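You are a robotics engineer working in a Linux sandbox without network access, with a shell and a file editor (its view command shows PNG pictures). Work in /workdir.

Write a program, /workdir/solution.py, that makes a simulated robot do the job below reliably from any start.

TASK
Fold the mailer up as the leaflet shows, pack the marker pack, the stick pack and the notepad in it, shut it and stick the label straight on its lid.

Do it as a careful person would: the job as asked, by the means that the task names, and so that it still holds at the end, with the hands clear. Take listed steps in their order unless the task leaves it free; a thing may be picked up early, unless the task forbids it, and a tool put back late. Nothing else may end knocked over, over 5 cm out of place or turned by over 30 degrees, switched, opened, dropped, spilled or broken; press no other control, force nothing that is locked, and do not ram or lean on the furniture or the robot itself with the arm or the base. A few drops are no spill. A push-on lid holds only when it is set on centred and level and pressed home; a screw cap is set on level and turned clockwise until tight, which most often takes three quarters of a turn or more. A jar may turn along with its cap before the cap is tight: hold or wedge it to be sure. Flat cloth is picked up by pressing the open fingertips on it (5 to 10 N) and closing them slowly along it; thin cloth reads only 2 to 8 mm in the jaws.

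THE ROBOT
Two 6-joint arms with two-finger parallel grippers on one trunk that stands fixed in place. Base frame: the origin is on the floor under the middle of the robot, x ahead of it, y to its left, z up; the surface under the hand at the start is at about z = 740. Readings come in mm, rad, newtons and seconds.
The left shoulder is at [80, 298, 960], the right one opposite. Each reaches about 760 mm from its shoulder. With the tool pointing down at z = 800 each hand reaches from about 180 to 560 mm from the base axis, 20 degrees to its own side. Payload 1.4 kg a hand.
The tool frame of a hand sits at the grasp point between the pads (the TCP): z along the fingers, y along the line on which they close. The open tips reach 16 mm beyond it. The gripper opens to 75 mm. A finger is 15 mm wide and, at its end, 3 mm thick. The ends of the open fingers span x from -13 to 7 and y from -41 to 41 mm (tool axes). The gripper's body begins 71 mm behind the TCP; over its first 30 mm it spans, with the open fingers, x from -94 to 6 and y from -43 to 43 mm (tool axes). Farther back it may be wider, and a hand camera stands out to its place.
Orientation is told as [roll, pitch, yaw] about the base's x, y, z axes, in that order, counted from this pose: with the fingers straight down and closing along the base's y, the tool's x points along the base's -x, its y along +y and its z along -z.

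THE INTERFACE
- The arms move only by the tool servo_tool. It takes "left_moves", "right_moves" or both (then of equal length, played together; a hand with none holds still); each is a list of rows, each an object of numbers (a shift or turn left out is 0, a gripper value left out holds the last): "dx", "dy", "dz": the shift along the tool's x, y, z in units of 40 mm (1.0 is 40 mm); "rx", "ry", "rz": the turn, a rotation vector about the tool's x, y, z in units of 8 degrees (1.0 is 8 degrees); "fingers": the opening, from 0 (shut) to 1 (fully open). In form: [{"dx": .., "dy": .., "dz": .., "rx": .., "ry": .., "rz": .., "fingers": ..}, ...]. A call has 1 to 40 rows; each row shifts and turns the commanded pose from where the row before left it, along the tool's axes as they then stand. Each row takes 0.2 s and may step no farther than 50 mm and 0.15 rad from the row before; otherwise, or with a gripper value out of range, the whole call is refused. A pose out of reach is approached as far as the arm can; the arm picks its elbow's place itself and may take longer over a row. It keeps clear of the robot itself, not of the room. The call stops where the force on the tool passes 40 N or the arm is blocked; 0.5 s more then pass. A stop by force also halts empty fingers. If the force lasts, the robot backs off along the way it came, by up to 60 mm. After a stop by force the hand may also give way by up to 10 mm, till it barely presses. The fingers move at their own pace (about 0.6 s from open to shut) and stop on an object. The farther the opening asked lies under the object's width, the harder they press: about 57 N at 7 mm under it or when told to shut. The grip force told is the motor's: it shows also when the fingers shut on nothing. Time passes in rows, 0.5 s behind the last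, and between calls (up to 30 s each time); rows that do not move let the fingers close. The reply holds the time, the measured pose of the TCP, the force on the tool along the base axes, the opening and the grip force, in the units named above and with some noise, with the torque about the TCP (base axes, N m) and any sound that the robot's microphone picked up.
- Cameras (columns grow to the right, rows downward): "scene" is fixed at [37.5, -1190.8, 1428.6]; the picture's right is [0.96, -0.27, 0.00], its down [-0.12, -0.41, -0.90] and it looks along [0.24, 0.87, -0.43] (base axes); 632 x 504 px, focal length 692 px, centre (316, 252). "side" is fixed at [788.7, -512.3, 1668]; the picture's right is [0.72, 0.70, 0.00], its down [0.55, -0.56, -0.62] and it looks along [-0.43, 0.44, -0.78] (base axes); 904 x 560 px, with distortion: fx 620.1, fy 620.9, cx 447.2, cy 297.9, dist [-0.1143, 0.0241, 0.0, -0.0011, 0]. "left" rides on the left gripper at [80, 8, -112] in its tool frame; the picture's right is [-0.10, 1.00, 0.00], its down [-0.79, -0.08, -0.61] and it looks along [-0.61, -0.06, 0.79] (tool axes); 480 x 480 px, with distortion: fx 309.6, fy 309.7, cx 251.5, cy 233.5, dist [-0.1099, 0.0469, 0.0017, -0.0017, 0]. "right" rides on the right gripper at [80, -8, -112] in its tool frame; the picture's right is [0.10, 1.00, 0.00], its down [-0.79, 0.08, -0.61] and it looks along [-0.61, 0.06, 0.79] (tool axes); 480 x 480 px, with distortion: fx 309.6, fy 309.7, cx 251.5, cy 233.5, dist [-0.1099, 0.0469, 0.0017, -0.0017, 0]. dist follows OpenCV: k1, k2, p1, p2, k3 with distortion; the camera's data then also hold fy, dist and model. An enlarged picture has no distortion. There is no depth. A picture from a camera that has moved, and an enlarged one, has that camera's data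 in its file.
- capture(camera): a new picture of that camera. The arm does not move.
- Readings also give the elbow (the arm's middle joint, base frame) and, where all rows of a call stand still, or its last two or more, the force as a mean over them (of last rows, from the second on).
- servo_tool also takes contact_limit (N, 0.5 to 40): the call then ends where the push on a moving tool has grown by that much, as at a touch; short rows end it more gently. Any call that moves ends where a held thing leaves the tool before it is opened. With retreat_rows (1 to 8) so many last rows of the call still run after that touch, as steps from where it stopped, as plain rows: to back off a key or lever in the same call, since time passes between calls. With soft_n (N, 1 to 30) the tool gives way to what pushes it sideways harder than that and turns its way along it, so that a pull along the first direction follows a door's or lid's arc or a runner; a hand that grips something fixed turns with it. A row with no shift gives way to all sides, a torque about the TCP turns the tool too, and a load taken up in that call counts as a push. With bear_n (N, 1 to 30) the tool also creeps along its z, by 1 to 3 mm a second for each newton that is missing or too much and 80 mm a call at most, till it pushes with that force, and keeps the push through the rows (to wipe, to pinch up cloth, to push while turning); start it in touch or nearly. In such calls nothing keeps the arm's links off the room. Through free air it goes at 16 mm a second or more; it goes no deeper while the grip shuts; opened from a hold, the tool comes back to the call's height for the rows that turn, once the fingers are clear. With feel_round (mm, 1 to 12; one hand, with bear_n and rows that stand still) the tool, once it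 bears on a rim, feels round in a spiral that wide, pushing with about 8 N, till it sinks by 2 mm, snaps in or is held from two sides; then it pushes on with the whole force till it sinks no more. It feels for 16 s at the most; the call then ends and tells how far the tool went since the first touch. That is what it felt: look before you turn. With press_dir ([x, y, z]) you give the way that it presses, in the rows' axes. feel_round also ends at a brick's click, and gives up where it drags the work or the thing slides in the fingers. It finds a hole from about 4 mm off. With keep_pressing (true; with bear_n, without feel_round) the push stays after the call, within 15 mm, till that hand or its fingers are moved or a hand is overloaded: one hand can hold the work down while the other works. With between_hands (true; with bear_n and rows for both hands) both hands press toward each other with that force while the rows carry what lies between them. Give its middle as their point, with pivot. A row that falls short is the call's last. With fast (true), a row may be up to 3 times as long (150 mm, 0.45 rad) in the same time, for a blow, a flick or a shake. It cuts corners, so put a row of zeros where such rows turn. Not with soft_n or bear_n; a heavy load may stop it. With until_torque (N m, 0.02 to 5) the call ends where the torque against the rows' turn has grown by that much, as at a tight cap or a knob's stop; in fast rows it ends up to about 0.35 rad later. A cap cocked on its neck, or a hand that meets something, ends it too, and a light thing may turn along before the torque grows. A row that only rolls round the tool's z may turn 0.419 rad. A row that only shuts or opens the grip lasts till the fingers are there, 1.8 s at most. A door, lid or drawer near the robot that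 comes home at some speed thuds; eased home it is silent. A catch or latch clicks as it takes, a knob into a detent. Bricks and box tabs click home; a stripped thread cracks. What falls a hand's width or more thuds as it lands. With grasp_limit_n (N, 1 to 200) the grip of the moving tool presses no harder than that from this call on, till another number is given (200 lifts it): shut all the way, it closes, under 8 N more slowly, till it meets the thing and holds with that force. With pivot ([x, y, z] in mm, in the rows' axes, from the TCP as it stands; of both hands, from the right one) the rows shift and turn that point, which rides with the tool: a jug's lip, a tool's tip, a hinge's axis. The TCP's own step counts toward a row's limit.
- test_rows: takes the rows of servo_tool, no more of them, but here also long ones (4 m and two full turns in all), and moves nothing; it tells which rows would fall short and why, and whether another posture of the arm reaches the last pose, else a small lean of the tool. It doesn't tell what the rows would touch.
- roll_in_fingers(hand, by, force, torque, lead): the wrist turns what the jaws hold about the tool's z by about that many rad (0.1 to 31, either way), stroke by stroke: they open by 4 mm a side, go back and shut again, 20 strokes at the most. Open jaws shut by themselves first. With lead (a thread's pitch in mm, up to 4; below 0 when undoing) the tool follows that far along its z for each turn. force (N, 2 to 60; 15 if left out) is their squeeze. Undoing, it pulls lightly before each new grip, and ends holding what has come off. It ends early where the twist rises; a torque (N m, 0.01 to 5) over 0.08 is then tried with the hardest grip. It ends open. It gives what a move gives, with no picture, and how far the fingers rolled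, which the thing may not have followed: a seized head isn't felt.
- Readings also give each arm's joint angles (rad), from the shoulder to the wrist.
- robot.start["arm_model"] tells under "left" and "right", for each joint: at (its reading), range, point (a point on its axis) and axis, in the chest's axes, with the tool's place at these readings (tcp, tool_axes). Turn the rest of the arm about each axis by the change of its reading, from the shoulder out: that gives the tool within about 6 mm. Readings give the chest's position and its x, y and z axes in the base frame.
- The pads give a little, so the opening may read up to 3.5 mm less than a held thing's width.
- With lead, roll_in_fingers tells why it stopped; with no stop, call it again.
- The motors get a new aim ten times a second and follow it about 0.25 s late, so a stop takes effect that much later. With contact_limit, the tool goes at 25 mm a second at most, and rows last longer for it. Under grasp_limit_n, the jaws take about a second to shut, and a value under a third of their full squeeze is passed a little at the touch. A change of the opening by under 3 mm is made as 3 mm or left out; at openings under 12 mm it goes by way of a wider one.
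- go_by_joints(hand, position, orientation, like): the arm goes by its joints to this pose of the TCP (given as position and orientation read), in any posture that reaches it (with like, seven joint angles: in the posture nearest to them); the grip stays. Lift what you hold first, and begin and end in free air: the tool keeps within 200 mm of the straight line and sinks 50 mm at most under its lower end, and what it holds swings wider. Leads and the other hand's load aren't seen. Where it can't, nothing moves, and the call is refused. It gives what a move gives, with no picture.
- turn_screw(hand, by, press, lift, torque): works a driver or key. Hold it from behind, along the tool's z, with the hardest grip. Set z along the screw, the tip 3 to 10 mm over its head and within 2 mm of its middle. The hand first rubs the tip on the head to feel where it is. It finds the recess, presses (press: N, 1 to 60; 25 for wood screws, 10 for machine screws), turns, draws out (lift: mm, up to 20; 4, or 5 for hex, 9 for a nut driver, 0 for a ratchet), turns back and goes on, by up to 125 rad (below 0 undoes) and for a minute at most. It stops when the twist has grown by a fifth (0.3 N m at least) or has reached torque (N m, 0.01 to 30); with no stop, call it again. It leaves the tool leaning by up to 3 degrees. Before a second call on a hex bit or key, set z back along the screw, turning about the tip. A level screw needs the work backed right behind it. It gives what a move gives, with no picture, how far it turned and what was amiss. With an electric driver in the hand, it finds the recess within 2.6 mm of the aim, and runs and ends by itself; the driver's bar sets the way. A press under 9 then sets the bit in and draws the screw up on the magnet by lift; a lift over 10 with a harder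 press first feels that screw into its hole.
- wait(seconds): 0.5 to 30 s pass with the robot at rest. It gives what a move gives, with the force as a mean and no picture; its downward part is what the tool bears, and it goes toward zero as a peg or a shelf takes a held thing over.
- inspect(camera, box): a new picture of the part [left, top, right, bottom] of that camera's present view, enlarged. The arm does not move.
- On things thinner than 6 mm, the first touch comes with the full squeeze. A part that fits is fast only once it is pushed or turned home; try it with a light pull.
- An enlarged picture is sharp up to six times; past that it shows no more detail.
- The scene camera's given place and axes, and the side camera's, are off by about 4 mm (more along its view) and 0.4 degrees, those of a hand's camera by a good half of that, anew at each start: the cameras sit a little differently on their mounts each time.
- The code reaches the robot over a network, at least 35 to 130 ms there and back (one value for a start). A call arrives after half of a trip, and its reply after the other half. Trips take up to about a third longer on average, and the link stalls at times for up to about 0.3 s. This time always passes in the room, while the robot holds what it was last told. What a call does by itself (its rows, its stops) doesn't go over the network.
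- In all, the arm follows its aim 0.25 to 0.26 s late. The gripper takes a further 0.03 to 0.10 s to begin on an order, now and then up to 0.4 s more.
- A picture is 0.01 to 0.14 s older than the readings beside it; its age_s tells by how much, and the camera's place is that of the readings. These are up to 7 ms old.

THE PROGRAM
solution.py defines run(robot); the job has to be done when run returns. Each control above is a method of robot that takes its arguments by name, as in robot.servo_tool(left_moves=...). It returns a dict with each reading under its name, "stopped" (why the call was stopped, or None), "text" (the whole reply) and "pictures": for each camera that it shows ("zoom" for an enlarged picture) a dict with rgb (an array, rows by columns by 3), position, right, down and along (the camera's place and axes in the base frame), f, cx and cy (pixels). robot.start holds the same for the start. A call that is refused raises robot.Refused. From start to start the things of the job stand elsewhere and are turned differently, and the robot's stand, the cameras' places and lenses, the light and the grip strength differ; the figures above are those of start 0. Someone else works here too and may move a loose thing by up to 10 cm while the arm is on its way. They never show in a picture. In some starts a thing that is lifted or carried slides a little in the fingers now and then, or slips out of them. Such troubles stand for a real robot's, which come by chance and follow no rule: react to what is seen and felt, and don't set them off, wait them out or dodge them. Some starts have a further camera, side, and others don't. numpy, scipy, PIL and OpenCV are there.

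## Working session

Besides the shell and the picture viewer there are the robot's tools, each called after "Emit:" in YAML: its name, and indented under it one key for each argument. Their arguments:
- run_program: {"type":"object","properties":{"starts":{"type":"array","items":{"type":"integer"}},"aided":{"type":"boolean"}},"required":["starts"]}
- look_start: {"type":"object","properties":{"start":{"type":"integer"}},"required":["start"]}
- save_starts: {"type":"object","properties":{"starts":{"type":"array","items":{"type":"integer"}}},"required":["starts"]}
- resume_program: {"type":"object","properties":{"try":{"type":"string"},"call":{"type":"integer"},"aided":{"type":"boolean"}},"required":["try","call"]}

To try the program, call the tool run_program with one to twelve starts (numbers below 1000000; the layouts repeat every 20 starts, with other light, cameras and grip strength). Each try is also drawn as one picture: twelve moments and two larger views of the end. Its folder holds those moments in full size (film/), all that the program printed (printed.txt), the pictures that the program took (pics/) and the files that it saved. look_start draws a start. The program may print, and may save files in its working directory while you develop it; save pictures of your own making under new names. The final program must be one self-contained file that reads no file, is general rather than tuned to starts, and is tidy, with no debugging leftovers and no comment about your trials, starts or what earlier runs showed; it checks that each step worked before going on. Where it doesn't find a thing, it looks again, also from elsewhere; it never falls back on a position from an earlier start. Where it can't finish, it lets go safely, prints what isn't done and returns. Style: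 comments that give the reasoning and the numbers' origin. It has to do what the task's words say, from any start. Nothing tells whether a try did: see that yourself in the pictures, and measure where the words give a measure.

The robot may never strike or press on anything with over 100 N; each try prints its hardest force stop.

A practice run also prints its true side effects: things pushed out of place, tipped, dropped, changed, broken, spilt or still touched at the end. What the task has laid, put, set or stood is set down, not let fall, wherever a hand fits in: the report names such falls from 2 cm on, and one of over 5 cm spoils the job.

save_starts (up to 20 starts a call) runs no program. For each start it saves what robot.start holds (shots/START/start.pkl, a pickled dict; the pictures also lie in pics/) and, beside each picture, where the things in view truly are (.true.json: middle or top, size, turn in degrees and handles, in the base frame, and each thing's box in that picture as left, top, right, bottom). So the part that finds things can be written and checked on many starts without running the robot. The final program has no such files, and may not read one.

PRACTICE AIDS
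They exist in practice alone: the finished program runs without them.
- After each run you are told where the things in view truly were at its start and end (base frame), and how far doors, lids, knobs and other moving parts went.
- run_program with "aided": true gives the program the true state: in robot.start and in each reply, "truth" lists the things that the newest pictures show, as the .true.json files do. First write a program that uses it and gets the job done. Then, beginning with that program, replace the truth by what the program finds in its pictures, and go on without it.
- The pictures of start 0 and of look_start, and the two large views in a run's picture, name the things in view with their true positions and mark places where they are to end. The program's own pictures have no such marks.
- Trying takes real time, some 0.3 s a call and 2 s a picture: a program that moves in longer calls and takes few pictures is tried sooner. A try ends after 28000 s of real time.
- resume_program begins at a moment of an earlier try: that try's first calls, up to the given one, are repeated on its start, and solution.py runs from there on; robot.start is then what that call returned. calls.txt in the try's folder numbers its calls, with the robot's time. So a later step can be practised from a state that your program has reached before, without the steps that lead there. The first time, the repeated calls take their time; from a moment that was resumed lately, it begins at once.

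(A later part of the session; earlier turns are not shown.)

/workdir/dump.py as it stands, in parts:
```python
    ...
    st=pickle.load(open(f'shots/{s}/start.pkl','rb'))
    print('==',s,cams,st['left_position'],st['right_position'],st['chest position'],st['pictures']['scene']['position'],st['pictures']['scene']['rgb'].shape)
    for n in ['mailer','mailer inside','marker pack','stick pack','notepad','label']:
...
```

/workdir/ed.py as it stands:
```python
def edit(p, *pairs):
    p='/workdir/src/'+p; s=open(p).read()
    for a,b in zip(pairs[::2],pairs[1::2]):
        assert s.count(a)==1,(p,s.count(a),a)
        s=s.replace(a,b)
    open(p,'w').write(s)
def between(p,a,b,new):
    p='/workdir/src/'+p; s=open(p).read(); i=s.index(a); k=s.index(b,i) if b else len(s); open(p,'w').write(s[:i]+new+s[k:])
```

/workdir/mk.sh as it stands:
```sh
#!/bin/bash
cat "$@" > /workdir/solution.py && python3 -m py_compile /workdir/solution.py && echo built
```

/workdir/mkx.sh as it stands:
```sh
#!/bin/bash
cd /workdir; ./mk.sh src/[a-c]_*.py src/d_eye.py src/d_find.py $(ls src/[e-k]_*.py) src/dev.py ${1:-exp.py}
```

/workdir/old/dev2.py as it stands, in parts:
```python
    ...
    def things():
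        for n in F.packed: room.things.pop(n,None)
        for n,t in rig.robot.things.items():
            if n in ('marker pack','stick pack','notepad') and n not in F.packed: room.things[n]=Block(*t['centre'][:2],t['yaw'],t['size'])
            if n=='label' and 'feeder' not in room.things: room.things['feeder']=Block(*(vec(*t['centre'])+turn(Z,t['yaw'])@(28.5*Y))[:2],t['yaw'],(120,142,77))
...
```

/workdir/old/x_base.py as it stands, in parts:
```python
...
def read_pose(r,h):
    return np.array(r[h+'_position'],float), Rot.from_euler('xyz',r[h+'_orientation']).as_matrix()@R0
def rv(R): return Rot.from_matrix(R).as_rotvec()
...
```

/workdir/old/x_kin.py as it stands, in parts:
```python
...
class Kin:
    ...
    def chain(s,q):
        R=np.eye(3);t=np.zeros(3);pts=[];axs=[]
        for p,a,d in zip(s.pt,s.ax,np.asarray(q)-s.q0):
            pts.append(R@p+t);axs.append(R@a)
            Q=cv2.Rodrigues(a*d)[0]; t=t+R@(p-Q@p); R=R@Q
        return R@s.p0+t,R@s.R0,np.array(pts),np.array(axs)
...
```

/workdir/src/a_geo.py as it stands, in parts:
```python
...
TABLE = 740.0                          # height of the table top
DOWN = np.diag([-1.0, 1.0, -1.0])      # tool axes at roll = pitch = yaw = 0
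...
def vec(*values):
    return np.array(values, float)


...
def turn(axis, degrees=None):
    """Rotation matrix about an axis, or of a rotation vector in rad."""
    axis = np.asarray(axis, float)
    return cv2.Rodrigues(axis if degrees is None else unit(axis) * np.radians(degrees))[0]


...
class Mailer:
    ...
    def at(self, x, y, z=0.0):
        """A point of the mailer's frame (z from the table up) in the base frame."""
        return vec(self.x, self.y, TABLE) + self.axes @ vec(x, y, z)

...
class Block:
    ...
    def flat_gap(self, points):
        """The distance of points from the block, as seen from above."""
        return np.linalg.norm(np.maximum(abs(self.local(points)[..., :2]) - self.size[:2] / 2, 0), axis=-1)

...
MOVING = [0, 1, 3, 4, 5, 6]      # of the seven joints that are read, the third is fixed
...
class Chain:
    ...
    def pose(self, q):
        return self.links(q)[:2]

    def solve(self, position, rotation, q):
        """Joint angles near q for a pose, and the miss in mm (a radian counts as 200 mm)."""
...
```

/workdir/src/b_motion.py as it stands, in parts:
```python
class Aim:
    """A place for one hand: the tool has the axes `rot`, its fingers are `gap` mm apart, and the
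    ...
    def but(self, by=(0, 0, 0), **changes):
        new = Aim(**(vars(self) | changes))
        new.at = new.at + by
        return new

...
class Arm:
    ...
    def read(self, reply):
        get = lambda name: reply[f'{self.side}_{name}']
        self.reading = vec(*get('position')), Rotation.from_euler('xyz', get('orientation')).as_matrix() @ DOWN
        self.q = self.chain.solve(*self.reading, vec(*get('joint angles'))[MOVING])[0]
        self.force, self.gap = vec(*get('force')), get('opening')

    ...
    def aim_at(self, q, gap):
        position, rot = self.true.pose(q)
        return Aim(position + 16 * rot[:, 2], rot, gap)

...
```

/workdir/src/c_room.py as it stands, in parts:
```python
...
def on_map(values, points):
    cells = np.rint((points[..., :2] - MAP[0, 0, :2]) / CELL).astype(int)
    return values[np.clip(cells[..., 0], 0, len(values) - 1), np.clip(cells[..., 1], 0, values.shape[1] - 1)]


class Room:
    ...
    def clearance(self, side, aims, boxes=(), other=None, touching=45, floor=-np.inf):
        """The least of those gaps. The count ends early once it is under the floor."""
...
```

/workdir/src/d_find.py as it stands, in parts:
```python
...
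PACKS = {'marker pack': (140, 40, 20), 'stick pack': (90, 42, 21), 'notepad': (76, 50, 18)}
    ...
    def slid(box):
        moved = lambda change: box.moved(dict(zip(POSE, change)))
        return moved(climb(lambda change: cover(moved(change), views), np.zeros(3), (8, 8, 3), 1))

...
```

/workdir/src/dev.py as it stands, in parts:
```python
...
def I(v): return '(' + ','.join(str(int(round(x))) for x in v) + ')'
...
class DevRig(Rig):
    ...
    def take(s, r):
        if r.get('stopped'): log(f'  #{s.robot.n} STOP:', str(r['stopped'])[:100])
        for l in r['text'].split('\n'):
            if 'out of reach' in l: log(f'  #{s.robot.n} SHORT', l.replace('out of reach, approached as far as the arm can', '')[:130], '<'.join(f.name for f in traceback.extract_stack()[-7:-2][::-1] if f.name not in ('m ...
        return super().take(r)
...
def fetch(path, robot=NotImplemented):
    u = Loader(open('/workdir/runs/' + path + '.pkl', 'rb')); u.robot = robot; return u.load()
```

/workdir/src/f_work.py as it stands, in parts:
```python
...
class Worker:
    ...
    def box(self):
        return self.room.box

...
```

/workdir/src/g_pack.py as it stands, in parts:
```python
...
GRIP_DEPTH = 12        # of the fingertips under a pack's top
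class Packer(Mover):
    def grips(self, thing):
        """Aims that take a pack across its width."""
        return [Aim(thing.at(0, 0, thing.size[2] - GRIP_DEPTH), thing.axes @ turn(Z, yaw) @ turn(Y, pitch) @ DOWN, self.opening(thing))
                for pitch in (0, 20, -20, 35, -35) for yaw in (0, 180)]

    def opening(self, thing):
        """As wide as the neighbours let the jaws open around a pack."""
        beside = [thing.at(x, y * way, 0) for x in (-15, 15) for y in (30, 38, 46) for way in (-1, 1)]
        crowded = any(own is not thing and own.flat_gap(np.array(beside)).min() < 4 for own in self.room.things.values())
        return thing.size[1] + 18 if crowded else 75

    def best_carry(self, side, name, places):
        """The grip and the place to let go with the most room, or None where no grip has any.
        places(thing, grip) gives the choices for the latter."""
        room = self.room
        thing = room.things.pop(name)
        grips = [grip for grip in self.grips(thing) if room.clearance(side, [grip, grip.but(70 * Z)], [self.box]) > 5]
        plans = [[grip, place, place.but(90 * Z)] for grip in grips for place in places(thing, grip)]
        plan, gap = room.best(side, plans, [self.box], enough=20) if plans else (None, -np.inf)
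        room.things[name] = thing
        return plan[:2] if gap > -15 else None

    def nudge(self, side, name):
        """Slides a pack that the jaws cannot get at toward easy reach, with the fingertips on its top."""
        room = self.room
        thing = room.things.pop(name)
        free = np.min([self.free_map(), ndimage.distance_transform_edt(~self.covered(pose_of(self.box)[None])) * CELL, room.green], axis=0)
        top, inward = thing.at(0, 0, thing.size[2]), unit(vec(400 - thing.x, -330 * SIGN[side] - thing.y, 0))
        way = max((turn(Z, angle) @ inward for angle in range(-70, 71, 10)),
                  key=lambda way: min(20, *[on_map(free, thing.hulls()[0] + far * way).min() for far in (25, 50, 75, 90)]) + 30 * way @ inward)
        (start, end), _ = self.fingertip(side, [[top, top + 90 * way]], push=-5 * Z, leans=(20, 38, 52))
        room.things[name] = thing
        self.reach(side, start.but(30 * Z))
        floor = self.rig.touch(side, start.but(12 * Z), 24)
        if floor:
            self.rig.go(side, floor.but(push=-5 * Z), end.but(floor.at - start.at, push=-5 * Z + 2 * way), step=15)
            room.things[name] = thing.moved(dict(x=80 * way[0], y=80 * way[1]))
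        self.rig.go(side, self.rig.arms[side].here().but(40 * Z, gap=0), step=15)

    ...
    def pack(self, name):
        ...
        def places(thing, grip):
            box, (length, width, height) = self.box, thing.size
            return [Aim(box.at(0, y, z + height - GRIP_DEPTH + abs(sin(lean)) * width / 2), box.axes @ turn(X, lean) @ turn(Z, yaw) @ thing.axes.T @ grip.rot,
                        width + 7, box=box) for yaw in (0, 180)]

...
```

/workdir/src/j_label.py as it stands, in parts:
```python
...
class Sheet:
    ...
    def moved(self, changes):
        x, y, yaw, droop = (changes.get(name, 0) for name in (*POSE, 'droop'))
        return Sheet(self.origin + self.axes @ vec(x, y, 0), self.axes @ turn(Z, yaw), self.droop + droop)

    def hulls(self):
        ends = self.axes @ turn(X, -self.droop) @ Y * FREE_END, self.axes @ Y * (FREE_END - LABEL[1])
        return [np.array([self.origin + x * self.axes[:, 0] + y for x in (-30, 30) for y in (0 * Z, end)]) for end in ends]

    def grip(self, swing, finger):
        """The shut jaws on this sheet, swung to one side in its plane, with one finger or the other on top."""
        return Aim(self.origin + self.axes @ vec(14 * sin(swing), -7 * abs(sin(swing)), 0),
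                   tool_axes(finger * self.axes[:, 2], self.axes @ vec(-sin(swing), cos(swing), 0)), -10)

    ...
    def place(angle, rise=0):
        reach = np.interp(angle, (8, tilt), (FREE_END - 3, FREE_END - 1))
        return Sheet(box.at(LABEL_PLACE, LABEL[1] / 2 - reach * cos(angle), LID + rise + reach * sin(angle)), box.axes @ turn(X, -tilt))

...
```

```bash
cd /workdir && cat src/a_geo.py
```

```text
import copy
import functools
import itertools
import re

import cv2
import numpy as np
from scipy import ndimage
from scipy.optimize import least_squares
from scipy.spatial.distance import cdist
from scipy.spatial.transform import Rotation

X, Y, Z = np.eye(3)
TABLE = 740.0                          # height of the table top
DOWN = np.diag([-1.0, 1.0, -1.0])      # tool axes at roll = pitch = yaw = 0
OTHER = {'left': 'right', 'right': 'left'}
POSE = ('x', 'y', 'yaw')


class Unfinished(Exception):
    """The job cannot go on; the text tells why."""


def vec(*values):
    return np.array(values, float)


def unit(v):
    return v / np.linalg.norm(v)


def cos(degrees):
    return np.cos(np.radians(degrees))


def sin(degrees):
    return np.sin(np.radians(degrees))


def turn(axis, degrees=None):
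    """Rotation matrix about an axis, or of a rotation vector in rad."""
    axis = np.asarray(axis, float)
    return cv2.Rodrigues(axis if degrees is None else unit(axis) * np.radians(degrees))[0]


def turn_vector(rotation):
    return Rotation.from_matrix(rotation).as_rotvec()


def wrap(degrees):
    return (degrees + 180) % 360 - 180


def climb(worth, start, steps, halvings):
    """Goes from the start to ever better values, by steps along one axis that are halved at each top."""
    best, steps = (worth(start), start), np.diag(np.array(steps, float))
    for _ in range(halvings + 1):
        for _ in range(12):
            top = max(((worth(best[1] + step), best[1] + step) for step in (*steps, *-steps)), key=lambda own: own[0])
            if top[0] <= best[0]:
                break
            best = top
        steps /= 2
    return best[1]


# ---------------------------------------------------------------- the mailer

CARD = 3.0      # thickness; the creases turn about the middle of the card


def _both_halves(half):
    return half + [(-x, y) for x, y in half[::-1]]


def _panels():
    """The flat blank as measured in pictures from above: name -> (parent, point on the crease,
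    crease axis, outline). The origin is the middle of the base, y points to the lid, and a
    positive angle lifts a panel off the table. A trailing + or - tells the side in x."""
    panels = {
        'base': (None, None, None, _both_halves([(103.4, -64.5), (103.4, 64)])),
        'front': ('base', (0, -64.5), -X, _both_halves([(100.5, -64.5), (100.5, -128.8)])),
        'back': ('base', (0, 64), X, _both_halves([(100.5, 64), (100.5, 129)])),
        'lid': ('back', (0, 129), X, _both_halves([(92.5, 129), (92.5, 253.8)])),
        'flap': ('lid', (0, 253.8), X, _both_halves(
            [(87.7, 253.8), (87.7, 293), (84.3, 302.6), (77.4, 309.8), (68, 313.2)]))}
    ear = [(100.5, 67.2), (157, 67.2), (160.5, 71), (160.5, 111.5), (135, 125.2), (100.5, 127.5)]
    sides = {
        'front ear': ('front', ear[0][0], [(x, -y) for x, y in ear]),
        'back ear': ('back', ear[0][0], ear),
        'outer': ('base', 103.4, [(103.4, -65.6), (169, -65.6), (169, 65.6), (103.4, 65.6)]),
        'top': ('outer', 169, [(169, -62), (175.6, -62), (175.6, 62), (169, 62)]),
        'inner': ('top', 175.6, [(175.6, -62), (238.7, -59.5), (238.7, 59.5), (175.6, 62)]),
        'wing': ('lid', 92.5, [(92.5, 131), (103, 133.6), (117.2, 141.8), (131, 156.8),
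                               (140.5, 170.7), (148.4, 185), (148.3, 228), (92.5, 247.5)])}
    for sign, mark in ((1, '+'), (-1, '-')):
        for name, (parent, crease, outline) in sides.items():
            panels[name + mark] = (parent + mark if parent in sides else parent, (sign * crease, 0),
                                   -sign * Y, [(sign * x, y) for x, y in outline])
    return panels


PANELS = _panels()
BLANK = [panel[3] for panel in PANELS.values()]


def named(part, side):
    return part + ('+' if side > 0 else '-')


class Mailer:
    """Where the mailer stands and how far each crease is folded, in degrees."""

    worked = ()         # panels that the fingers are meant to touch

    def __init__(self, x, y, yaw, folds=None):
        self.x, self.y, self.yaw = x, y, yaw
        self.folds = dict.fromkeys(PANELS, 0.0) | (folds or {})

    def but(self, folds):
        return Mailer(self.x, self.y, self.yaw, self.folds | folds)

    def without(self, *panels):
        box = self.but({})
        box.worked = panels
        return box

    @property
    def axes(self):
        return turn(Z, self.yaw)

    def at(self, x, y, z=0.0):
        """A point of the mailer's frame (z from the table up) in the base frame."""
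        return vec(self.x, self.y, TABLE) + self.axes @ vec(x, y, z)

    def local(self, points):
        return (points - self.at(0, 0)) @ self.axes

    def frames(self):
        """For each panel (R, t): R @ (x, y, 0) + t is where its flat point (x, y) now is."""
        frames = {'base': (self.axes, self.at(0, 0, CARD / 2))}
        for name, (parent, point, axis, _) in PANELS.items():
            if parent:
                (rot, shift), own, point = frames[parent], turn(axis, self.folds[name]), vec(*point, 0)
                frames[name] = rot @ own, shift + rot @ (point - own @ point)
        return frames

    def moved(self, changes):
        """The mailer after these changes of x, y, yaw and folds."""
        x, y, yaw = (getattr(self, name) + changes.get(name, 0) for name in POSE)
        return Mailer(x, y, yaw, {name: angle + changes.get(name, 0) for name, angle in self.folds.items()})

    def hulls(self):
        return [np.array(PANELS[name][3]) @ rot[:, :2].T + shift for name, (rot, shift) in self.frames().items()]

    def slabs(self):
        return [(*frame, tuple(PANELS[name][3]), CARD) for name, frame in self.frames().items()]


class Block:
    """A box-shaped thing; its first size lies along the heading yaw, and its foot `lift` mm above
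    the table."""

    def __init__(self, x, y, yaw, size, lift=0.0):
        self.x, self.y, self.yaw, self.size, self.lift = x, y, yaw, vec(*size), lift

    axes, at, local = Mailer.axes, Mailer.at, Mailer.local

    def moved(self, changes):
        return Block(*(getattr(self, name) + changes.get(name, 0) for name in POSE), self.size, self.lift)

    @property
    def outline(self):
        return vec((1, -1), (1, 1), (-1, 1), (-1, -1)) * self.size[:2] / 2

    def hulls(self):
        return [np.array([self.at(*corner, self.lift + z) for corner in self.outline for z in (0, self.size[2])])]

    def flat_gap(self, points):
        """The distance of points from the block, as seen from above."""
        return np.linalg.norm(np.maximum(abs(self.local(points)[..., :2]) - self.size[:2] / 2, 0), axis=-1)

    def gap(self, spheres):
        beyond = np.abs(self.local(spheres[:, :3]) - (self.lift + self.size[2] / 2) * Z) - self.size / 2
        return (np.linalg.norm(np.maximum(beyond, 0), axis=1) - spheres[:, 3]).min()


# ------------------------------------------------------------------ the arms

MOVING = [0, 1, 3, 4, 5, 6]      # of the seven joints that are read, the third is fixed
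# How hard each joint holds its aim (N m/rad), from how far it gives under a known push.
STIFFNESS = vec(300, 330, 300, 15, 13, 7)
# How far friction keeps each joint behind its aim, from the readings after free moves.
FRICTION = np.radians([0.1, 0.28, 0.25, 1.1, 0.9, 0.95])


def _beads(a, b, radius_a, radius_b):
    """Spheres (x, y, z, radius) that fill a tapered rod."""
    a, b = vec(*a, radius_a), vec(*b, radius_b)
    count = int(np.linalg.norm(b[:3] - a[:3]) / max(6, 0.7 * min(radius_a, radius_b))) + 1
    return a + np.arange(count + 1)[:, None] / count * (b - a)


def placed(spheres, position, rot):
    return np.column_stack([spheres[:, :3] @ rot.T + position, spheres[:, 3]])


@functools.cache
def gripper_spheres(gap):
    """The gripper in its tool frame: the body and two triangular blades."""
    parts = [_beads((-82, y, -86), (-6, y, -86), 15, 15) for y in (-30, 0, 30)]
    for s in (-1, 1):
        y = s * gap / 2
        parts += [_beads((tip, y + 2 * s, 13), (root, y + 13 * s, -68), 3, 13)
                  for tip, root in ((3, -5), (-3, -42), (-4, -80))]
    return np.vstack(parts)


class Chain:
    """Kinematics of one arm, from the model that the robot gives at the start."""

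    def __init__(self, start, side):
        model, chest = start['arm_model'][side], vec(*start['chest position'])
        camera = (92, 8 if side == 'left' else -8, -123)
        self.behind = np.vstack([_beads((-14, 0, -135), camera, 8, 8), [[*camera, 20]],     # camera and roll motor
                                 _beads((-44, 0, -120), (-44, 0, -166), 32, 32)])
        self.zero = vec(*model['at'])[MOVING]
        self.limits = np.array(model['range'])[MOVING]
        self.points = np.array(model['point'])[MOVING] + chest
        self.axes = np.array([unit(vec(*model['axis'][i])) for i in MOVING])
        self.tcp = vec(*model['tcp']) + chest
        self.tool = Rotation.from_matrix(np.array(model['tool_axes']).T).as_matrix()
        self.ahead, _, points, axes = self.links(self.solve(vec(350, self.points[0, 1], 860), DOWN, self.zero)[0])
        self.levers = np.cross(axes, self.ahead - points)

    def off_by(self, error):
        """The arm as it truly is: six offsets of the joints, then a shift and a turn of the whole.
        Straight ahead of the shoulder the place of the tool reads right, whatever the offsets."""
        true, rot = copy.copy(self), turn(error[9:])
        shift = self.ahead + error[6:9] - error[:6] @ self.levers
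        true.points, true.tcp = ((points - self.ahead) @ rot.T + shift for points in (self.points, self.tcp))
        true.zero, true.axes, true.tool = self.zero - error[:6], self.axes @ rot.T, rot @ self.tool
        return true

    def links(self, q):
        rot, shift, points, axes = np.eye(3), np.zeros(3), [], []
        for point, axis, angle in zip(self.points, self.axes, q - self.zero):
            points.append(rot @ point + shift)
            axes.append(rot @ axis)
            own = turn(axis * angle)
            rot, shift = rot @ own, shift + rot @ (point - own @ point)
        return rot @ self.tcp + shift, rot @ self.tool, np.array(points), np.array(axes)

    def pose(self, q):
        return self.links(q)[:2]

    def solve(self, position, rotation, q):
        """Joint angles near q for a pose, and the miss in mm (a radian counts as 200 mm)."""
        for _ in range(60):
            p, rot, points, axes = self.links(q)
            error = np.r_[position - p, 200 * cv2.Rodrigues(rotation @ rot.T)[0].ravel()]
            if np.abs(error).max() < 0.02:
                break
            jac = np.r_[np.cross(axes, p - points).T, 200 * axes.T]
            step = np.linalg.solve(jac.T @ jac + 25 * np.eye(6), jac.T @ error)
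            q = np.clip(q + step * min(1, 0.4 / np.abs(step).max()), *self.limits.T)
        return q, np.linalg.norm(error)

    def give(self, q, point, force):
        """How far the joints give when the tool pushes with this force at this point."""
        _, _, points, axes = self.links(q)
        return np.cross(axes, point - points) @ force / 1000 / STIFFNESS

    def folded_up(self, q):
        """Whether the hand's camera would meet the upper arm."""
        p, rot, points, _ = self.links(q)
        return sphere_gap(placed(self.behind, p, rot), _beads(points[1], points[2], 45, 38)) < 0

    def spheres(self, q, gap, load):
        """The whole arm as spheres: load, gripper, roll motor, wrist motor and bracket, forearm, elbow."""
        p, rot, points, axes = self.links(q)
        hand = placed(np.vstack([load, gripper_spheres(5 * int(np.ceil(max(gap, 0) / 5))), self.behind]), p, rot)
        wrist = p + rot @ vec(-44, 0, -166)
        outward = unit(points[4] - wrist)
        # The forearm is cranked: it starts 60 mm beside the elbow and is 245 mm long.
        crank = points[3] + turn(axes[2], 13.8) @ unit(points[2] - points[3]) * 245
        return np.vstack([hand, _beads(wrist, wrist + 55 * outward, 35, 42), _beads(wrist + 35 * outward, points[3], 36, 45),
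                          _beads(points[3], (points[3] + crank) / 2, 38, 42), _beads((points[3] + crank) / 2, crank, 42, 70),
                          _beads(points[2], (points[1] + points[2]) / 2, 68, 38)])


def sphere_gap(a, b):
    return (cdist(a[:, :3], b[:, :3]) - a[:, None, 3] - b[None, :, 3]).min()


def arms_gap(a, b):
    """The gap between two arms, each given as (true spheres, spheres as read). The robot stops a
    move that would bring the latter within some 15 mm of each other."""
    return min(sphere_gap(a[0], b[0]), sphere_gap(a[1], b[1]) - 15)


def outline_distance(points, outline):
    """Distance of 2-D points from a convex outline; 0 inside it."""
    a = np.array(outline, float)
    edge = np.roll(a, -1, 0) - a
    rel = points[:, None] - a
    along = np.clip((rel * edge).sum(2) / (edge * edge).sum(1), 0, 1)
    side = edge[:, 0] * rel[..., 1] - edge[:, 1] * rel[..., 0]
    outside = (side > 0).any(1) & (side < 0).any(1)
    return np.linalg.norm(rel - along[..., None] * edge, axis=2).min(1) * outside


def panel_gaps(spheres, mailer):
    gaps = {}
    for name, (rot, shift) in mailer.frames().items():
        if name in mailer.worked:
            continue
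        local = (spheres[:, :3] - shift) @ rot
        gaps[name] = (np.hypot(outline_distance(local[:, :2], PANELS[name][3]), local[:, 2])
                      - spheres[:, 3] - CARD / 2).min()
    return gaps
```

```bash
cd /workdir && cat src/j_label.py && sed -n '/^class Eyes/,$p' src/d_find.py
```

```text
# ------------------------------------------------------------------ the label

LID = 66.0                  # height of the shut lid's top
LABEL_PLACE = 20.0          # the label's middle along the mailer's x, as the leaflet shows it
FREE_END = 71.0             # what is left of the label beyond the jaws
TAB = LABEL[1] / 3          # the end that juts out from the feeder bends up over this length


class Sheet:
    """The label in the jaws. Its frame lies in the gripped end, where that leaves the jaws; the
    rest droops."""

    def __init__(self, origin, axes, droop=7.0):
        self.origin, self.axes, self.droop = origin, axes, droop

    def moved(self, changes):
        x, y, yaw, droop = (changes.get(name, 0) for name in (*POSE, 'droop'))
        return Sheet(self.origin + self.axes @ vec(x, y, 0), self.axes @ turn(Z, yaw), self.droop + droop)

    def hulls(self):
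        ends = self.axes @ turn(X, -self.droop) @ Y * FREE_END, self.axes @ Y * (FREE_END - LABEL[1])
        return [np.array([self.origin + x * self.axes[:, 0] + y for x in (-30, 30) for y in (0 * Z, end)]) for end in ends]

    def grip(self, swing, finger):
        """The shut jaws on this sheet, swung to one side in its plane, with one finger or the other on top."""
        return Aim(self.origin + self.axes @ vec(14 * sin(swing), -7 * abs(sin(swing)), 0),
                   tool_axes(finger * self.axes[:, 2], self.axes @ vec(-sin(swing), cos(swing), 0)), -10)

    def takes(self, aim, to):
        """Where an aim that holds this sheet has to go to bring it to another's place."""
        rot = to.axes @ self.axes.T
        return aim.but(at=to.origin + rot @ (aim.at - self.origin), rot=rot @ aim.rot)


def picking(label, tilt, swing, finger):
    """The lower pad passes the label's end and lifts it on its arc till it lies flat on the pad. The
    label bends only about its short axis, so the pads stay parallel to that. The upper finger has
    to stay above the feeder, which limits how deep the lower one goes."""
    axes, gap = label.axes @ turn(X, -tilt), min(75, 28 / cos(tilt))
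    held, deepest = LABEL[1] - FREE_END, min(18, gap * cos(tilt) - 5) / sin(tilt)

    def aim(angle, beyond):
        end = label.at(0, -TAB / 2 - TAB * cos(angle), FEEDER[2] + TAB * sin(angle))
        return Sheet(end + beyond * axes[:, 1], axes).grip(swing, finger).but(gap=gap, finger=-finger)

    arc = [aim(share * tilt, min(deepest, 18) * (1 - share) + held * share) for share in np.linspace(0, 1, 5)]
    start = arc[0].but(-6 * finger * arc[0].rot[:, 1])
    return [start.but(-45 * start.rot[:, 2]), start, *arc]


def laying(box, tilt=42):
    """Places of the label: over the lid, then on an arc about its far end, which touches and sticks first."""
    def place(angle, rise=0):
        reach = np.interp(angle, (8, tilt), (FREE_END - 3, FREE_END - 1))
        return Sheet(box.at(LABEL_PLACE, LABEL[1] / 2 - reach * cos(angle), LID + rise + reach * sin(angle)), box.axes @ turn(X, -tilt))

    return [place(tilt + 7, 25), *[place(angle) for angle in np.linspace(tilt + 7, 7, 5)]]


class Labeller(Worker):
    side = 'right'

    def lay_aims(self, box, swing, finger):
        over, *_, down = (sheet.grip(swing, finger).but(gap=14) for sheet in laying(box))
        return [over, down, down.but(-35 * box.axes[:, 1] + 8 * Z)]

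    def choose(self, box):
        """How to take the label, as (tilt, swing, finger): the first way that leaves room for taking
        it and for laying it on this mailer, else the one with the most."""
        room, best = self.room, (-np.inf, None)
        for tilt, swing, finger in itertools.product((45, 35, 55, 25, 65, 72, 80), (0, 15, -15, 30, -30), (-1, 1)):
            path = picking(self.eyes.label, tilt, swing, finger)
            gap = room.clearance(self.side, [*path[:2], path[-1], path[-1].but(80 * Z)], [box], floor=best[0])
            if gap > best[0]:
                gap = min(gap, max(room.clearance(self.side, self.lay_aims(box, swing, finger), [box]), -100))
                best = max(best, (gap, (tilt, swing, finger)), key=lambda own: own[0])
            if gap > 4:
                break
        if best[1] is None:
            raise Unfinished('the label is out of reach')
        return best[1]

    def needs(self, place):
        """What gives, for a mailer near this place, the aims that must have room to lay the label."""
        shut = Mailer(*place, dict.fromkeys(PANELS, 90.0))
        _, swing, finger = self.choose(shut)
        return lambda box: self.lay_aims(box, swing, finger)

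    def settle(self, aim):
        """Goes to an aim, and on by what the hand reads to be short of it. Gives that lead."""
        arm, lead = self.rig.arms[self.side], np.zeros(3)
        for _ in range(2):
            self.rig.go(self.side, aim.but(lead), step=8)
            self.rig.wait(0.5)
            lead = lead + np.clip(aim.at - arm.here(aim.finger).at, -6, 6)
        self.rig.go(self.side, aim.but(lead), step=8)
        return lead

    def views_of(self, target, side, places):
        views = []
        for heading, slope in places:
            aim = view_aim(target, -SIGN[side] * heading, slope, 290)
            if len(views) < 2 and self.room.clearance(side, [aim], [self.box], self.rig.arms[OTHER[side]].sweep(), 0) > 15:
                views.append(self.eyes.take_from(side, aim))
        return views + [self.eyes.take(name, target, 130) for name in self.eyes.fixed]

    def pick(self):
        """Takes the label off the feeder. Gives how it is gripped, as (swing, finger)."""
        rig, room, eyes, side = self.rig, self.room, self.eyes, self.side
        room.travel(OTHER[side], room.park(OTHER[side]))
        if not eyes.find_label(self.views_of(eyes.label.at(0, 0, FEEDER[2]), side, ((0, 75), (-40, 65), (40, 65), (0, 55), (-30, 48), (70, 65)))):
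            raise Unfinished('the label is out of sight')
        way = self.choose(self.box)
        room.travel(side, picking(eyes.label, *way)[0], margin=10)
        rig.wait(1)
        # Seen from here, the label shows where it is for this very posture of the arm.
        label = snug(eyes.label, 'label', [eyes.take(side)], x=2, y=2, yaw=1)
        path = picking(label if np.hypot(label.x - eyes.label.x, label.y - eyes.label.y) < 12 else eyes.label, *way)
        lead = self.settle(path[0])
        path = [aim.but(lead) for aim in path]
        rig.go(side, path[1], step=8)
        rig.go(side, *path[2:], step=3)
        rig.go(side, path[-1].but(gap=14), step=3)
        rig.go(side, path[-1].but(gap=-10), grasp_limit_n=200)
        rig.wait(1)
        rig.go(side, *[path[-1].but(rise * Z, gap=-10) for rise in (15, 85)], step=6, carrying=True)
        return way[1:]

    def in_hand(self, swing, finger):
        """The label as the pictures show it in the jaws, and the hand's place for that; None if it isn't there."""
        self.rig.wait(1)
        here, grip = self.rig.arms[self.side].here().but(gap=-10), Sheet(0 * Z, np.eye(3)).grip(swing, finger)
        sheet = Sheet(here.at - here.rot @ grip.rot.T @ grip.at, here.rot @ grip.rot.T)
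        views = self.views_of(sheet.hulls()[0].mean(0), OTHER[self.side], itertools.product((-110, -90, -60, -30), (55, 72)))
        sheet = snug(sheet, 'label', views, x=4, y=4, yaw=5, droop=6)
        corners, shares = sheet.hulls()[0], np.linspace(0.1, 0.9, 9)
        inside = corners[0] + shares[:, None, None] * (corners[1] - corners[0]) + shares[:, None] * (corners[2] - corners[0])
        return (sheet, here) if evidence(views, 'label', inside).mean() > -0.2 else None

    def stick(self):
        rig, room, side, other = self.rig, self.room, self.side, OTHER[self.side]
        arm = rig.arms[side]
        for _ in range(3):
            way, over = self.pick(), laying(self.box)[0]
            grip = over.grip(*way)
            arm.load = np.array([[*(corner - grip.tcp) @ grip.rot, 12] for corner in over.hulls()[0]])
            room.travel(side, grip, step=25, carrying=True)
            arm.load, self.holding[side] = arm.load[:0], arm.aim
            self.look()
            seen = self.in_hand(*way)
            if seen:
                break
            del self.holding[side]
        else:
            raise Unfinished('could not take the label')
        sheet, grip = seen
        path = [sheet.takes(grip, place) for place in laying(self.box)]
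        (press,), space = self.fingertip(other, [[self.box.at(x, y, LID)] for x, y in ((LABEL_PLACE, 10), (0, 25), (-60, 10))], path[-1:], -12 * Z)
        room.travel(other, room.park(other, 0))
        lead = self.settle(path[0])
        rig.go(side, *[aim.but(lead) for aim in path[1:]], step=6, carrying=True)
        # The jaws would drag the mailer along by the label's glue, so the other hand presses on it first.
        self.holding[side] = arm.aim
        if space > 0 and room.travel(other, press.but(30 * Z)):
            self.press({other: press}, 12)
        aim = arm.aim.but(gap=0).seen_from(-way[1]).but(gap=14)
        rig.go(side, aim, step=8)
        rig.go(side, *[aim.but(-far * self.box.axes[:, 1] + far / 10 * Z) for far in (8, 16, 30, 45)], step=6)
        del self.holding[side]
        self.let_go(*list(self.holding))
        self.stand_clear()
        self.look()
        self.smooth()

    def smooth(self):
        """Presses the label down all along, with the open fingertips."""
        (across, ahead, _), side = self.box.axes.T, self.side
        plans = [[Aim(self.box.at(LABEL_PLACE, y, LID), tool_axes(-across, leaning(ahead, pitch)), 36, push=-12 * Z) for y in (32, 0, -32)]
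                 for pitch in (10, 20, 30, 40)]
        for aim in self.room.best(side, plans, [self.box], enough=10)[0]:
            self.room.travel(side, aim.but(20 * Z, push=0 * Z))
            self.press({side: aim.but(push=0 * Z)}, 12)
            self.rig.wait(1)
            self.let_go(side)
class Eyes:
    def __init__(self, rig, room):
        self.rig, self.room = rig, room
        self.cameras = {name: Camera(picture, rig.arms.get(name)) for name, picture in rig.robot.start['pictures'].items()}
        self.fixed = [name for name in self.cameras if name not in OTHER]

    def view(self, name, picture, q=None):
        """Of its own arm a hand's camera shows only the jaws and what they carry."""
        spheres = []
        for side, arm in self.rig.arms.items():
            jaws = np.vstack([arm.load, gripper_spheres(round(arm.gap))])
            spheres.append(placed(jaws, *arm.true.pose(q)) if side == name else arm.true.spheres(arm.q, arm.gap, arm.load))
        return View(self.cameras[name], picture, q, np.vstack(spheres))

    def take(self, name, target=None, radius=0):
        """A new picture; that of a fixed camera is enlarged to show so many mm around a target."""
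        camera, robot = self.cameras[name], self.rig.robot
        if camera.arm:
            picture = robot.capture(camera=name)['pictures'][name]
            position, axes = camera_pose(picture)
            rot = axes @ camera.seat[1].T
            return self.view(name, picture, camera.arm.chain.solve(position - rot @ camera.seat[0], rot, camera.arm.q)[0])
        if target is not None:
            size = vec(*camera.first['rgb'].shape[1::-1])
            half = radius * camera.first['f'] / np.linalg.norm(target - camera.seat[0]) * size / size[0]
            middle = self.view(name, camera.first).project(target)
            box = np.r_[np.maximum(middle - half, 0), np.minimum(middle + half, size)].astype(int)
            if (box[2:] - box[:2]).min() > 40:
                return self.view(name, robot.inspect(camera=name, box=box.tolist())['pictures']['zoom'])
        return self.view(name, robot.capture(camera=name)['pictures'][name])

    def take_from(self, side, aim):
        self.room.travel(side, aim.but(gap=self.rig.arms[side].aim.gap), margin=25)
        self.rig.wait(1)        # an arm still moves when its call returns, and a picture is older than its readings
        return self.take(side)

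    def aloft(self, side, x, y, heading, slope):
        """The aim from which a hand sees a place on its side of the table from as far as it can."""
        sign = 1 if side == 'left' else -1
        aims = [[view_aim(vec(x, sign * y, TABLE), sign * heading, slope, distance)] for distance in range(540, 280, -20)]
        return self.room.best(side, aims, [self.room.box], enough=25, touching=0)[0][0]

    def find_blank(self):
        """Looks over the table with all cameras, in the middle and then farther to the sides."""
        views = []
        for y, heading in ((60, -25), (330, 0)):
            for side in OTHER:
                self.room.travel(side, self.aloft(side, 430, y, heading, 52))
            views += [self.take(name) for name in self.cameras]
            agreement, cell, yaw = search(evidence(views, 'card', MAP), CELL, BLANK, 40, range(0, 360, 4))
            if agreement > 0.5:
                return Mailer(*MAP[cell][:2], wrap(yaw))
        raise Unfinished('the mailer is not in sight')

    def lock(self, view, reaches):
        """Moves a view onto the blank's outline and tells if that worked."""
        box, camera = self.room.box, view.camera
        view.play[:] = 0
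        fit(box, {}, [view], [(view.play, 10 * PLAY) if camera.arm else (camera.error, 3 * FIXED_CAMERA_SPREAD)], reaches)
        hits = abs(view.match(Solid(box), 4)[3]) < 2
        return hits.sum() > max(60, 0.7 * len(hits))

    def calibration_aims(self, side, count):
        """Aims that show most of the blank, in postures that lie far apart."""
        arm, box, chance, found = self.rig.arms[side], self.room.box, np.random.default_rng(0), []
        outline = np.array([box.at(*corner) for corner in np.vstack(BLANK)])
        for _ in range(500):
            aim = view_aim(box.at(*chance.uniform((-80, 0), (80, 130))), *chance.uniform((-130, 35, 290, -35), (130, 88, 430, 35)))
            if len(found) < 60 and aim.at[0] < 480 and self.room.clearance(side, [aim], [box], touching=0) > 50:
                q = arm.joints_for(aim)[0]
                view = self.view(side, self.cameras[side].first, q)
                if view.free(view.project(outline[None])).mean() > 0.6:
                    found.append((q, aim))
        chosen = found[:1]
        while len(chosen) < min(count, len(found)):
            chosen.append(max(found, key=lambda own: min(np.linalg.norm(own[0] - q) for q, _ in chosen)))
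        return [aim for _, aim in sorted(chosen, key=lambda own: own[0][5])]

    def calibrate(self):
        """The flat blank is a known shape on a known plane: pictures of it from many postures tell
        how far the arms and the cameras are off. Tells whether the pictures agree."""
        room, views = self.room, []
        for side in OTHER:
            room.travel(side, room.park(side))
        views += [self.take(name, room.box.at(0, 80), 380) for name in self.fixed]
        for side in OTHER:
            views += [self.take_from(side, aim) for aim in self.calibration_aims(side, 11)]
            room.travel(side, room.park(side))
        return self.adjust(views)

    def balance(self, views):
        """Takes each camera's colour cast from the table around the blank."""
        for camera in self.cameras.values():
            samples = [np.zeros((4, 0))]
            for view in views:
                if view.camera is camera:
                    rgb, free = view.colours(MAP[60:140:2, 60:260:2])
                    samples.append(rgb[:, free & looks_like('table', rgb)])
                    del view.layers
            red, green, blue, _ = np.hstack(samples)
            if len(red) > 200:
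                camera.gains *= TABLE_COLOUR / np.median([red / green, green / green, blue / green], axis=1)

    def adjust(self, views):
        arms, room = self.rig.arms.values(), self.room
        self.balance(views)
        hulls = room.box.hulls()
        for arm in arms:        # most of an arm's error lies in its wrist
            def overlap(offsets):
                arm.error[3:6] = offsets
                return sum(view.overlap('card', hulls) for view in views if view.camera.arm is arm)
            arm.error[3:6] = climb(overlap, arm.error[3:6].copy(), np.radians([4, 4, 4]), 2)
        for reaches in ((30, 20, 12, 12, 8, 5, 4), (12, 8, 5, 4)):
            locked = [view for view in views if self.lock(view, reaches)]
            moving = [view for view in locked if view.camera.arm]
            errors = [(arm.error, ARM_SPREAD) for arm in arms] + [(view.play, PLAY) for view in moving]
            errors += [(own.error, HAND_CAMERA_SPREAD if own.arm else FIXED_CAMERA_SPREAD) for own in self.cameras.values()]
            room.box, _ = fit(room.box, dict(x=30, y=30, yaw=5), locked, errors, (12, 8, 5, 3, 3))
            for arm in arms:
                arm.correct()
        return len(moving) > 0.7 * len(views) and np.mean([(view.play / PLAY) ** 2 for view in moving]) < 2

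    def raster(self, swing=0):
        """Steep views of the whole table: at a slant its top and the packs' turn white with glare."""
        views = []
        for side in OTHER:
            for x, y, heading, slope in ((320, 500, 25, 66), (560, 520, 15, 54), (560, 260, 0, 56), (320, 240, -10, 68), (600, 40, -25, 50)):
                views.append(self.take_from(side, self.aloft(side, x, y, heading + swing, slope)))
            self.room.travel(side, self.room.park(side))
        return views

    def find_label(self, views):
        """The label and, on the side where the picture is dark, the feeder that it juts out from."""
        label = find_block(views, 'label', LABEL, FEEDER[2])
        if label:
            ways = [label, label.moved({'yaw': 180})]
            feeders = [Block(*own.at(0, FEEDER_BEHIND)[:2], own.yaw, FEEDER) for own in ways]
            best = np.argmax([sum(view.overlap('feeder', feeder.hulls()) for view in views) for feeder in feeders])
            self.label = ways[best]
            self.room.things['feeder'] = Block(*self.label.at(0, 28.5)[:2], self.label.yaw, (120, 142, 77))
        return label

    def map_table(self, views):
        """The table's near edge shows as a row of the map in which, in one view or another, no cell
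        is green. Clutter is whatever no view shows as table and is too big to be a line or a stain."""
        room = self.room
        votes = np.array([np.maximum(view.votes('table', MAP), view.votes('card', MAP)) for view in views])
        for thing in room.things.values():
            votes[:, thing.flat_gap(MAP) < thing.size[2] + 8] = 0
        middle = (abs(MAP[0, :, 1]) < 450)
        bare = (votes.min(0) < 0)[:, middle].sum(1) / np.maximum((evidence(views, 'card', MAP) < 0)[:, middle].sum(1), 1)
        room.edge = max([x for x, share in zip(MAP[:, 0, 0], bare) if share > 0.7 and x < room.box.x], default=150) + CELL
        clutter = (votes.max(0) < 1) & (votes.min(0) < 0) & (MAP[..., 0] > room.edge + 100)
        room.clutter = CELL * ndimage.distance_transform_edt(~ndimage.binary_opening(clutter, np.ones((8, 8))))
        green = (votes.max(0) > 0) | np.any([thing.flat_gap(MAP) < 30 for thing in room.things.values()], 0)
        room.green = CELL * ndimage.distance_transform_edt(ndimage.binary_closing(green, np.ones((5, 5))) & (MAP[..., 0] > room.edge))

    def on_table(self):
        return (MAP[..., 0] > self.room.edge) & (self.room.things['feeder'].flat_gap(MAP) > 5)

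    def survey(self):
        room = self.room
        for _ in range(3):
            room.box = self.find_blank()
            if self.calibrate():
                break
        else:
            raise Unfinished('the pictures of the blank do not agree')
        views = []
        for _ in range(2):
            views += self.raster(40 * bool(views))
            if self.find_label(views):
                self.map_table(views)
                room.things |= {name: found for name, size in PACKS.items() if (found := find_block(views, name, size, within=self.on_table()))}
                if len(room.things) > len(PACKS):
                    return self.map_table(views)
        raise Unfinished('not in sight: ' + ', '.join(name for name in ('feeder', *PACKS) if name not in room.things))

    def find_pack(self, name, side, from_here=False):
        found = self.seek_pack(name, side, from_here)
        if not found:
            raise Unfinished(f'the {name} is out of sight')
        return found

    def seek_pack(self, name, side, from_here=False):
        """Looks on the table for a pack: from where the hand is, then from above its last place, then everywhere."""
        room, sign = self.room, 1 if side == 'left' else -1
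        thing, tray = room.things[name], Block(room.box.x, room.box.y, room.box.yaw, (207, 129, 66))
        table = (room.green > 0) & (tray.flat_gap(MAP) > (5 if min(room.tabs.values()) else -1))

        def here():
            self.rig.wait(1)
            return [self.take(side)]

        def above():
            return [self.take_from(side, self.aloft(side, thing.x, sign * thing.y, 0, np.interp(thing.x, (400, 700), (72, 52))))]

        for look, far in [(here, 120)] * from_here + [(above, 220), (self.raster, 2000)]:
            found = find_block(look(), name, PACKS[name], within=table & (np.linalg.norm(MAP - thing.at(0, 0), axis=-1) < far))
            if found:
                room.things[name] = found
                return found
        return None

    def in_tray(self, name, lift):
        """The pack as it lies in the tray at this height, or None."""
        box = self.room.box
        aims = [[view_aim(box.at(0, 0, 20), box.yaw + 90, slope, far)] for slope in (80, 74, 68) for far in (330, 300)]
        self.room.travel('right', self.room.park('right'))
        view = self.take_from('left', self.room.best('left', aims, [box], enough=15, touching=0)[0][0])
        return self.see_in_tray(view, name, lift)

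    def see_in_tray(self, view, name, lift):
        return find_in_tray(self.room.box, view, name, lift)

    def telling_aim(self, side, box, loose, known):
        """The aim from which a hand's camera adds the most to what is known of the loose values (a
        normal matrix), and what will then be known."""
        arm, hulls, sign = self.rig.arms[side], dict(zip(PANELS, box.hulls())), 1 if side == 'left' else -1
        target = np.vstack([hulls[name] for name in ['base', *loose] if name in hulls]).mean(0)
        solid, nudged = Solid(box), [Solid(box.moved({name: 0.01 * spread})) for name, spread in loose.items()]
        other, best = self.rig.arms[OTHER[side]].sweep(), (np.inf, None, known)
        for heading, slope in itertools.product((-95, -60, -25, 15), (30, 48, 70)):
            aim = view_aim(target, sign * heading, slope, 350)
            if self.room.clearance(side, [aim], [box], other, 0) > 20:
                view = self.view(side, self.cameras[side].first, arm.joints_for(aim)[0])
                index, local, way, clear = solid.edges(view.pose()[0])
                points = solid.place(index, local)
                rates = np.array([((own.place(index, local) - points) * way).sum(1) / 0.01 for own in nudged])
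                normal = known + rates * view.free(view.project(points[None]))[0] * np.where(clear, 0.05, 0.015) @ rates.T
                best = min(best, (np.trace(np.linalg.inv(normal)), aim, normal), key=lambda own: own[0])
        return best[1:]

    def views_of_box(self, loose):
        box, views = self.room.box, []
        spreads = dict(x=15, y=15, yaw=6) | dict.fromkeys(loose, 20)
        known = np.eye(len(spreads))
        for side in OTHER:
            if side not in self.room.holding:
                aim, known = self.telling_aim(side, box, spreads, known)
                if aim:
                    views.append(self.take_from(side, aim))
        return views + [self.take(name, box.at(0, 60, 30), 330) for name in self.fixed]

    def track(self, expected):
        """Measures the mailer's place and these folds. Where the pictures do not bear that out, all is
        in doubt: someone may have moved it, or a fold may have sprung."""
        room, loose = self.room, list(expected)
        boxes = [room.box.but(expected)] + [room.box] * (len(loose) > 1)
        for _ in range(4):
            room.box = boxes[0]
            views = self.views_of_box(loose)
            box, share = self.locate(boxes, loose, views)
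            if share < SURE:
                box, share = max((box, share), self.locate(guesses(box, views), loose, views), key=lambda own: own[1])
            moved, room.box = np.hypot(box.x - room.box.x, box.y - room.box.y), box
            if share >= SURE and moved < 60:
                return
            boxes, loose = [box], loose if share >= SURE else [name for name, angle in box.folds.items() if angle % 90 or name in loose]
        raise Unfinished('the mailer is not where or how it should be')

    def locate(self, boxes, loose, views):
        return locate(boxes, loose, views)
```

```bash
cd /workdir && python3 - <<'E'
exec(open('ed.py').read())
between('g_pack.py', "    def grips(self, thing):", "    def opening(", '''    def grips(self, side, thing):
        """Aims that take a pack across its width, as far as the hand has room for them."""
        grips = [Aim(thing.at(0, 0, thing.size[2] - GRIP_DEPTH), thing.axes @ turn(Z, yaw) @ turn(Y, pitch) @ DOWN, self.opening(thing))
                 for pitch in (0, 20, -20, 35, -35) for yaw in (0, 180)]
        return [grip for grip in grips if self.room.clearance(side, [grip, grip.but(70 * Z)], [self.box]) > 5]

''')
edit('g_pack.py', """        grips = [grip for grip in self.grips(thing) if room.clearance(side, [grip, grip.but(70 * Z)], [self.box]) > 5]
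        plans = [[grip, place, place.but(90 * Z)] for grip in grips for place in places(thing, grip)]
""", """        plans = [[grip, place, place.but(90 * Z)] for grip in self.grips(side, thing) for place in places(thing, grip)]
""", """        way = max((turn(Z, angle) @ inward for angle in range(-70, 71, 10)),
                  key=lambda way: min(20, *[on_map(free, thing.hulls()[0] + far * way).min() for far in (25, 50, 75, 90)]) + 30 * way @ inward)
""", """        slid = lambda way, far: thing.moved(dict(x=far * way[0], y=far * way[1]))
        way = max((turn(Z, angle) @ inward for angle in range(0, 360, 15)),
                  key=lambda way: min(20, *[on_map(free, slid(way, far).hulls()[0]).min() for far in (25, 50, 75, 90)])
                  + 4 * min(len(self.grips(side, slid(way, 70))), 3) + 8 * way @ inward)
""", "room.things[name] = thing.moved(dict(x=80 * way[0], y=80 * way[1]))", "room.things[name] = slid(way, 80)")
E
cat > mock.py <<'E'
"""kinematic stand-in robot for smoke tests: follows rows, feels the table/pack heights roughly; eyes are stubs"""
exec(open('/workdir/vis.py').read())
class Mock:
    class Refused(Exception): pass
    def __init__(s, rig, room):
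        s.rig, s.room, s.start = rig, room, None; s.pose = {k: [a.reading[0].copy(), a.reading[1].copy(), a.gap] for k, a in rig.arms.items()}; s.r = dict(rig.reply); s.width = 3
    def reply(s):
        r = dict(s.r, stopped=None, text='', clock=s.r['clock'] + 1)
        for k, (p, R, g) in s.pose.items():
            a = s.rig.arms[k]; q = a.chain.solve(p, R, a.q)[0]; j = np.zeros(7); j[MOVING] = q; z = a.aim_at(q, g).at[2]
            r.update({k + '_position': p, k + '_orientation': Rotation.from_matrix(R @ DOWN).as_euler('xyz'), k + '_joint angles': j, k + '_opening': max(g, s.width), k + '_force': [0, 0, max(0, 3 * (s.floor(a.aim_at(q, g).at) - z))]})
        s.r = r; return r
    def floor(s, at): return TABLE
    def servo_tool(s, left_moves=(), right_moves=(), **kw):
        for k, rows in (('left', left_moves), ('right', right_moves)):
            for w in rows:
                p = s.pose[k]; p[0] = p[0] + p[1] @ vec(w['dx'], w['dy'], w['dz']) * 40; p[1] = p[1] @ turn(np.radians(8 * vec(w['rx'], w['ry'], w['rz']))); p[2] = 75 * w['fingers']
        return s.reply()
    def wait(s, seconds): return s.reply()
    def go_by_joints(s, hand, position, orientation, like=None):
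        s.pose[hand][:2] = vec(*position), Rotation.from_euler('xyz', orientation).as_matrix() @ DOWN; return s.reply()
class Blind:
    def __init__(s, eyes): s.room, s.label, s.fixed = eyes.room, eyes.label, []
    def track(s, e): s.room.box = s.room.box.but(e)
    def find_pack(s, n, *a, **k): return s.room.things[n]
    seek_pack = find_pack
    def in_tray(s, *a): return True
def mocked(path):
    rig, room, eyes, spy = fetch(path); m = Mock(rig, room); spy.robot = m; spy.Refused = m.Refused; spy.box = room.box
    for k, a in rig.arms.items(): m.pose[k][:2] = a.told[0].copy(), a.told[1].copy()
    rig.verbose = False
    return rig, room, Blind(eyes), m
E
cat > k5.py <<'E'
exec(open('mock.py').read())
for r in ('095_start31','095_start34'):
    rig,room,eyes,m=mocked(r+'/cp_walls'); P=Packer(rig,room,eyes)
    for name in PACKS:
        m.width=PACKS[name][1]; t=room.things[name]; m.floor=lambda at: TABLE+20*(name in room.things and room.things[name].flat_gap(at)<1)
        o=P.nudge; P.nudge=lambda *a: (Packer.nudge(P,*a), print('nudged',name,I(room.things[name].at(0,0))))
        t0=time.time(); P.pack(name); print(r,name,'ok',rig.robot.n,round(time.time()-t0))
E
python3 k5.py 2>&1 | cut -c1-200 | tail -30
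```

```text
  .#597 touch left 17.0
nudged marker pack (459,346,740)
  .#609 touch left -2.9
  .#627 touch left None
095_start31 marker pack ok 629 4
  .#638 touch left -1.9
  .#656 touch left None
095_start31 stick pack ok 658 2
  .#665 touch left -1.6
  .#682 touch left None
095_start31 notepad ok 684 1
  .#492 touch left 17.1
nudged marker pack (633,374,740)
  .#503 touch left -1.6
  .#521 touch left None
095_start34 marker pack ok 523 4
  .#533 touch left -2.7
  .#551 touch left None
095_start34 stick pack ok 553 1
  .#562 touch left -2.4
  .#579 touch left None
095_start34 notepad ok 581 1
```

```bash
cd /workdir && ./mkx.sh
```

```text
built
```

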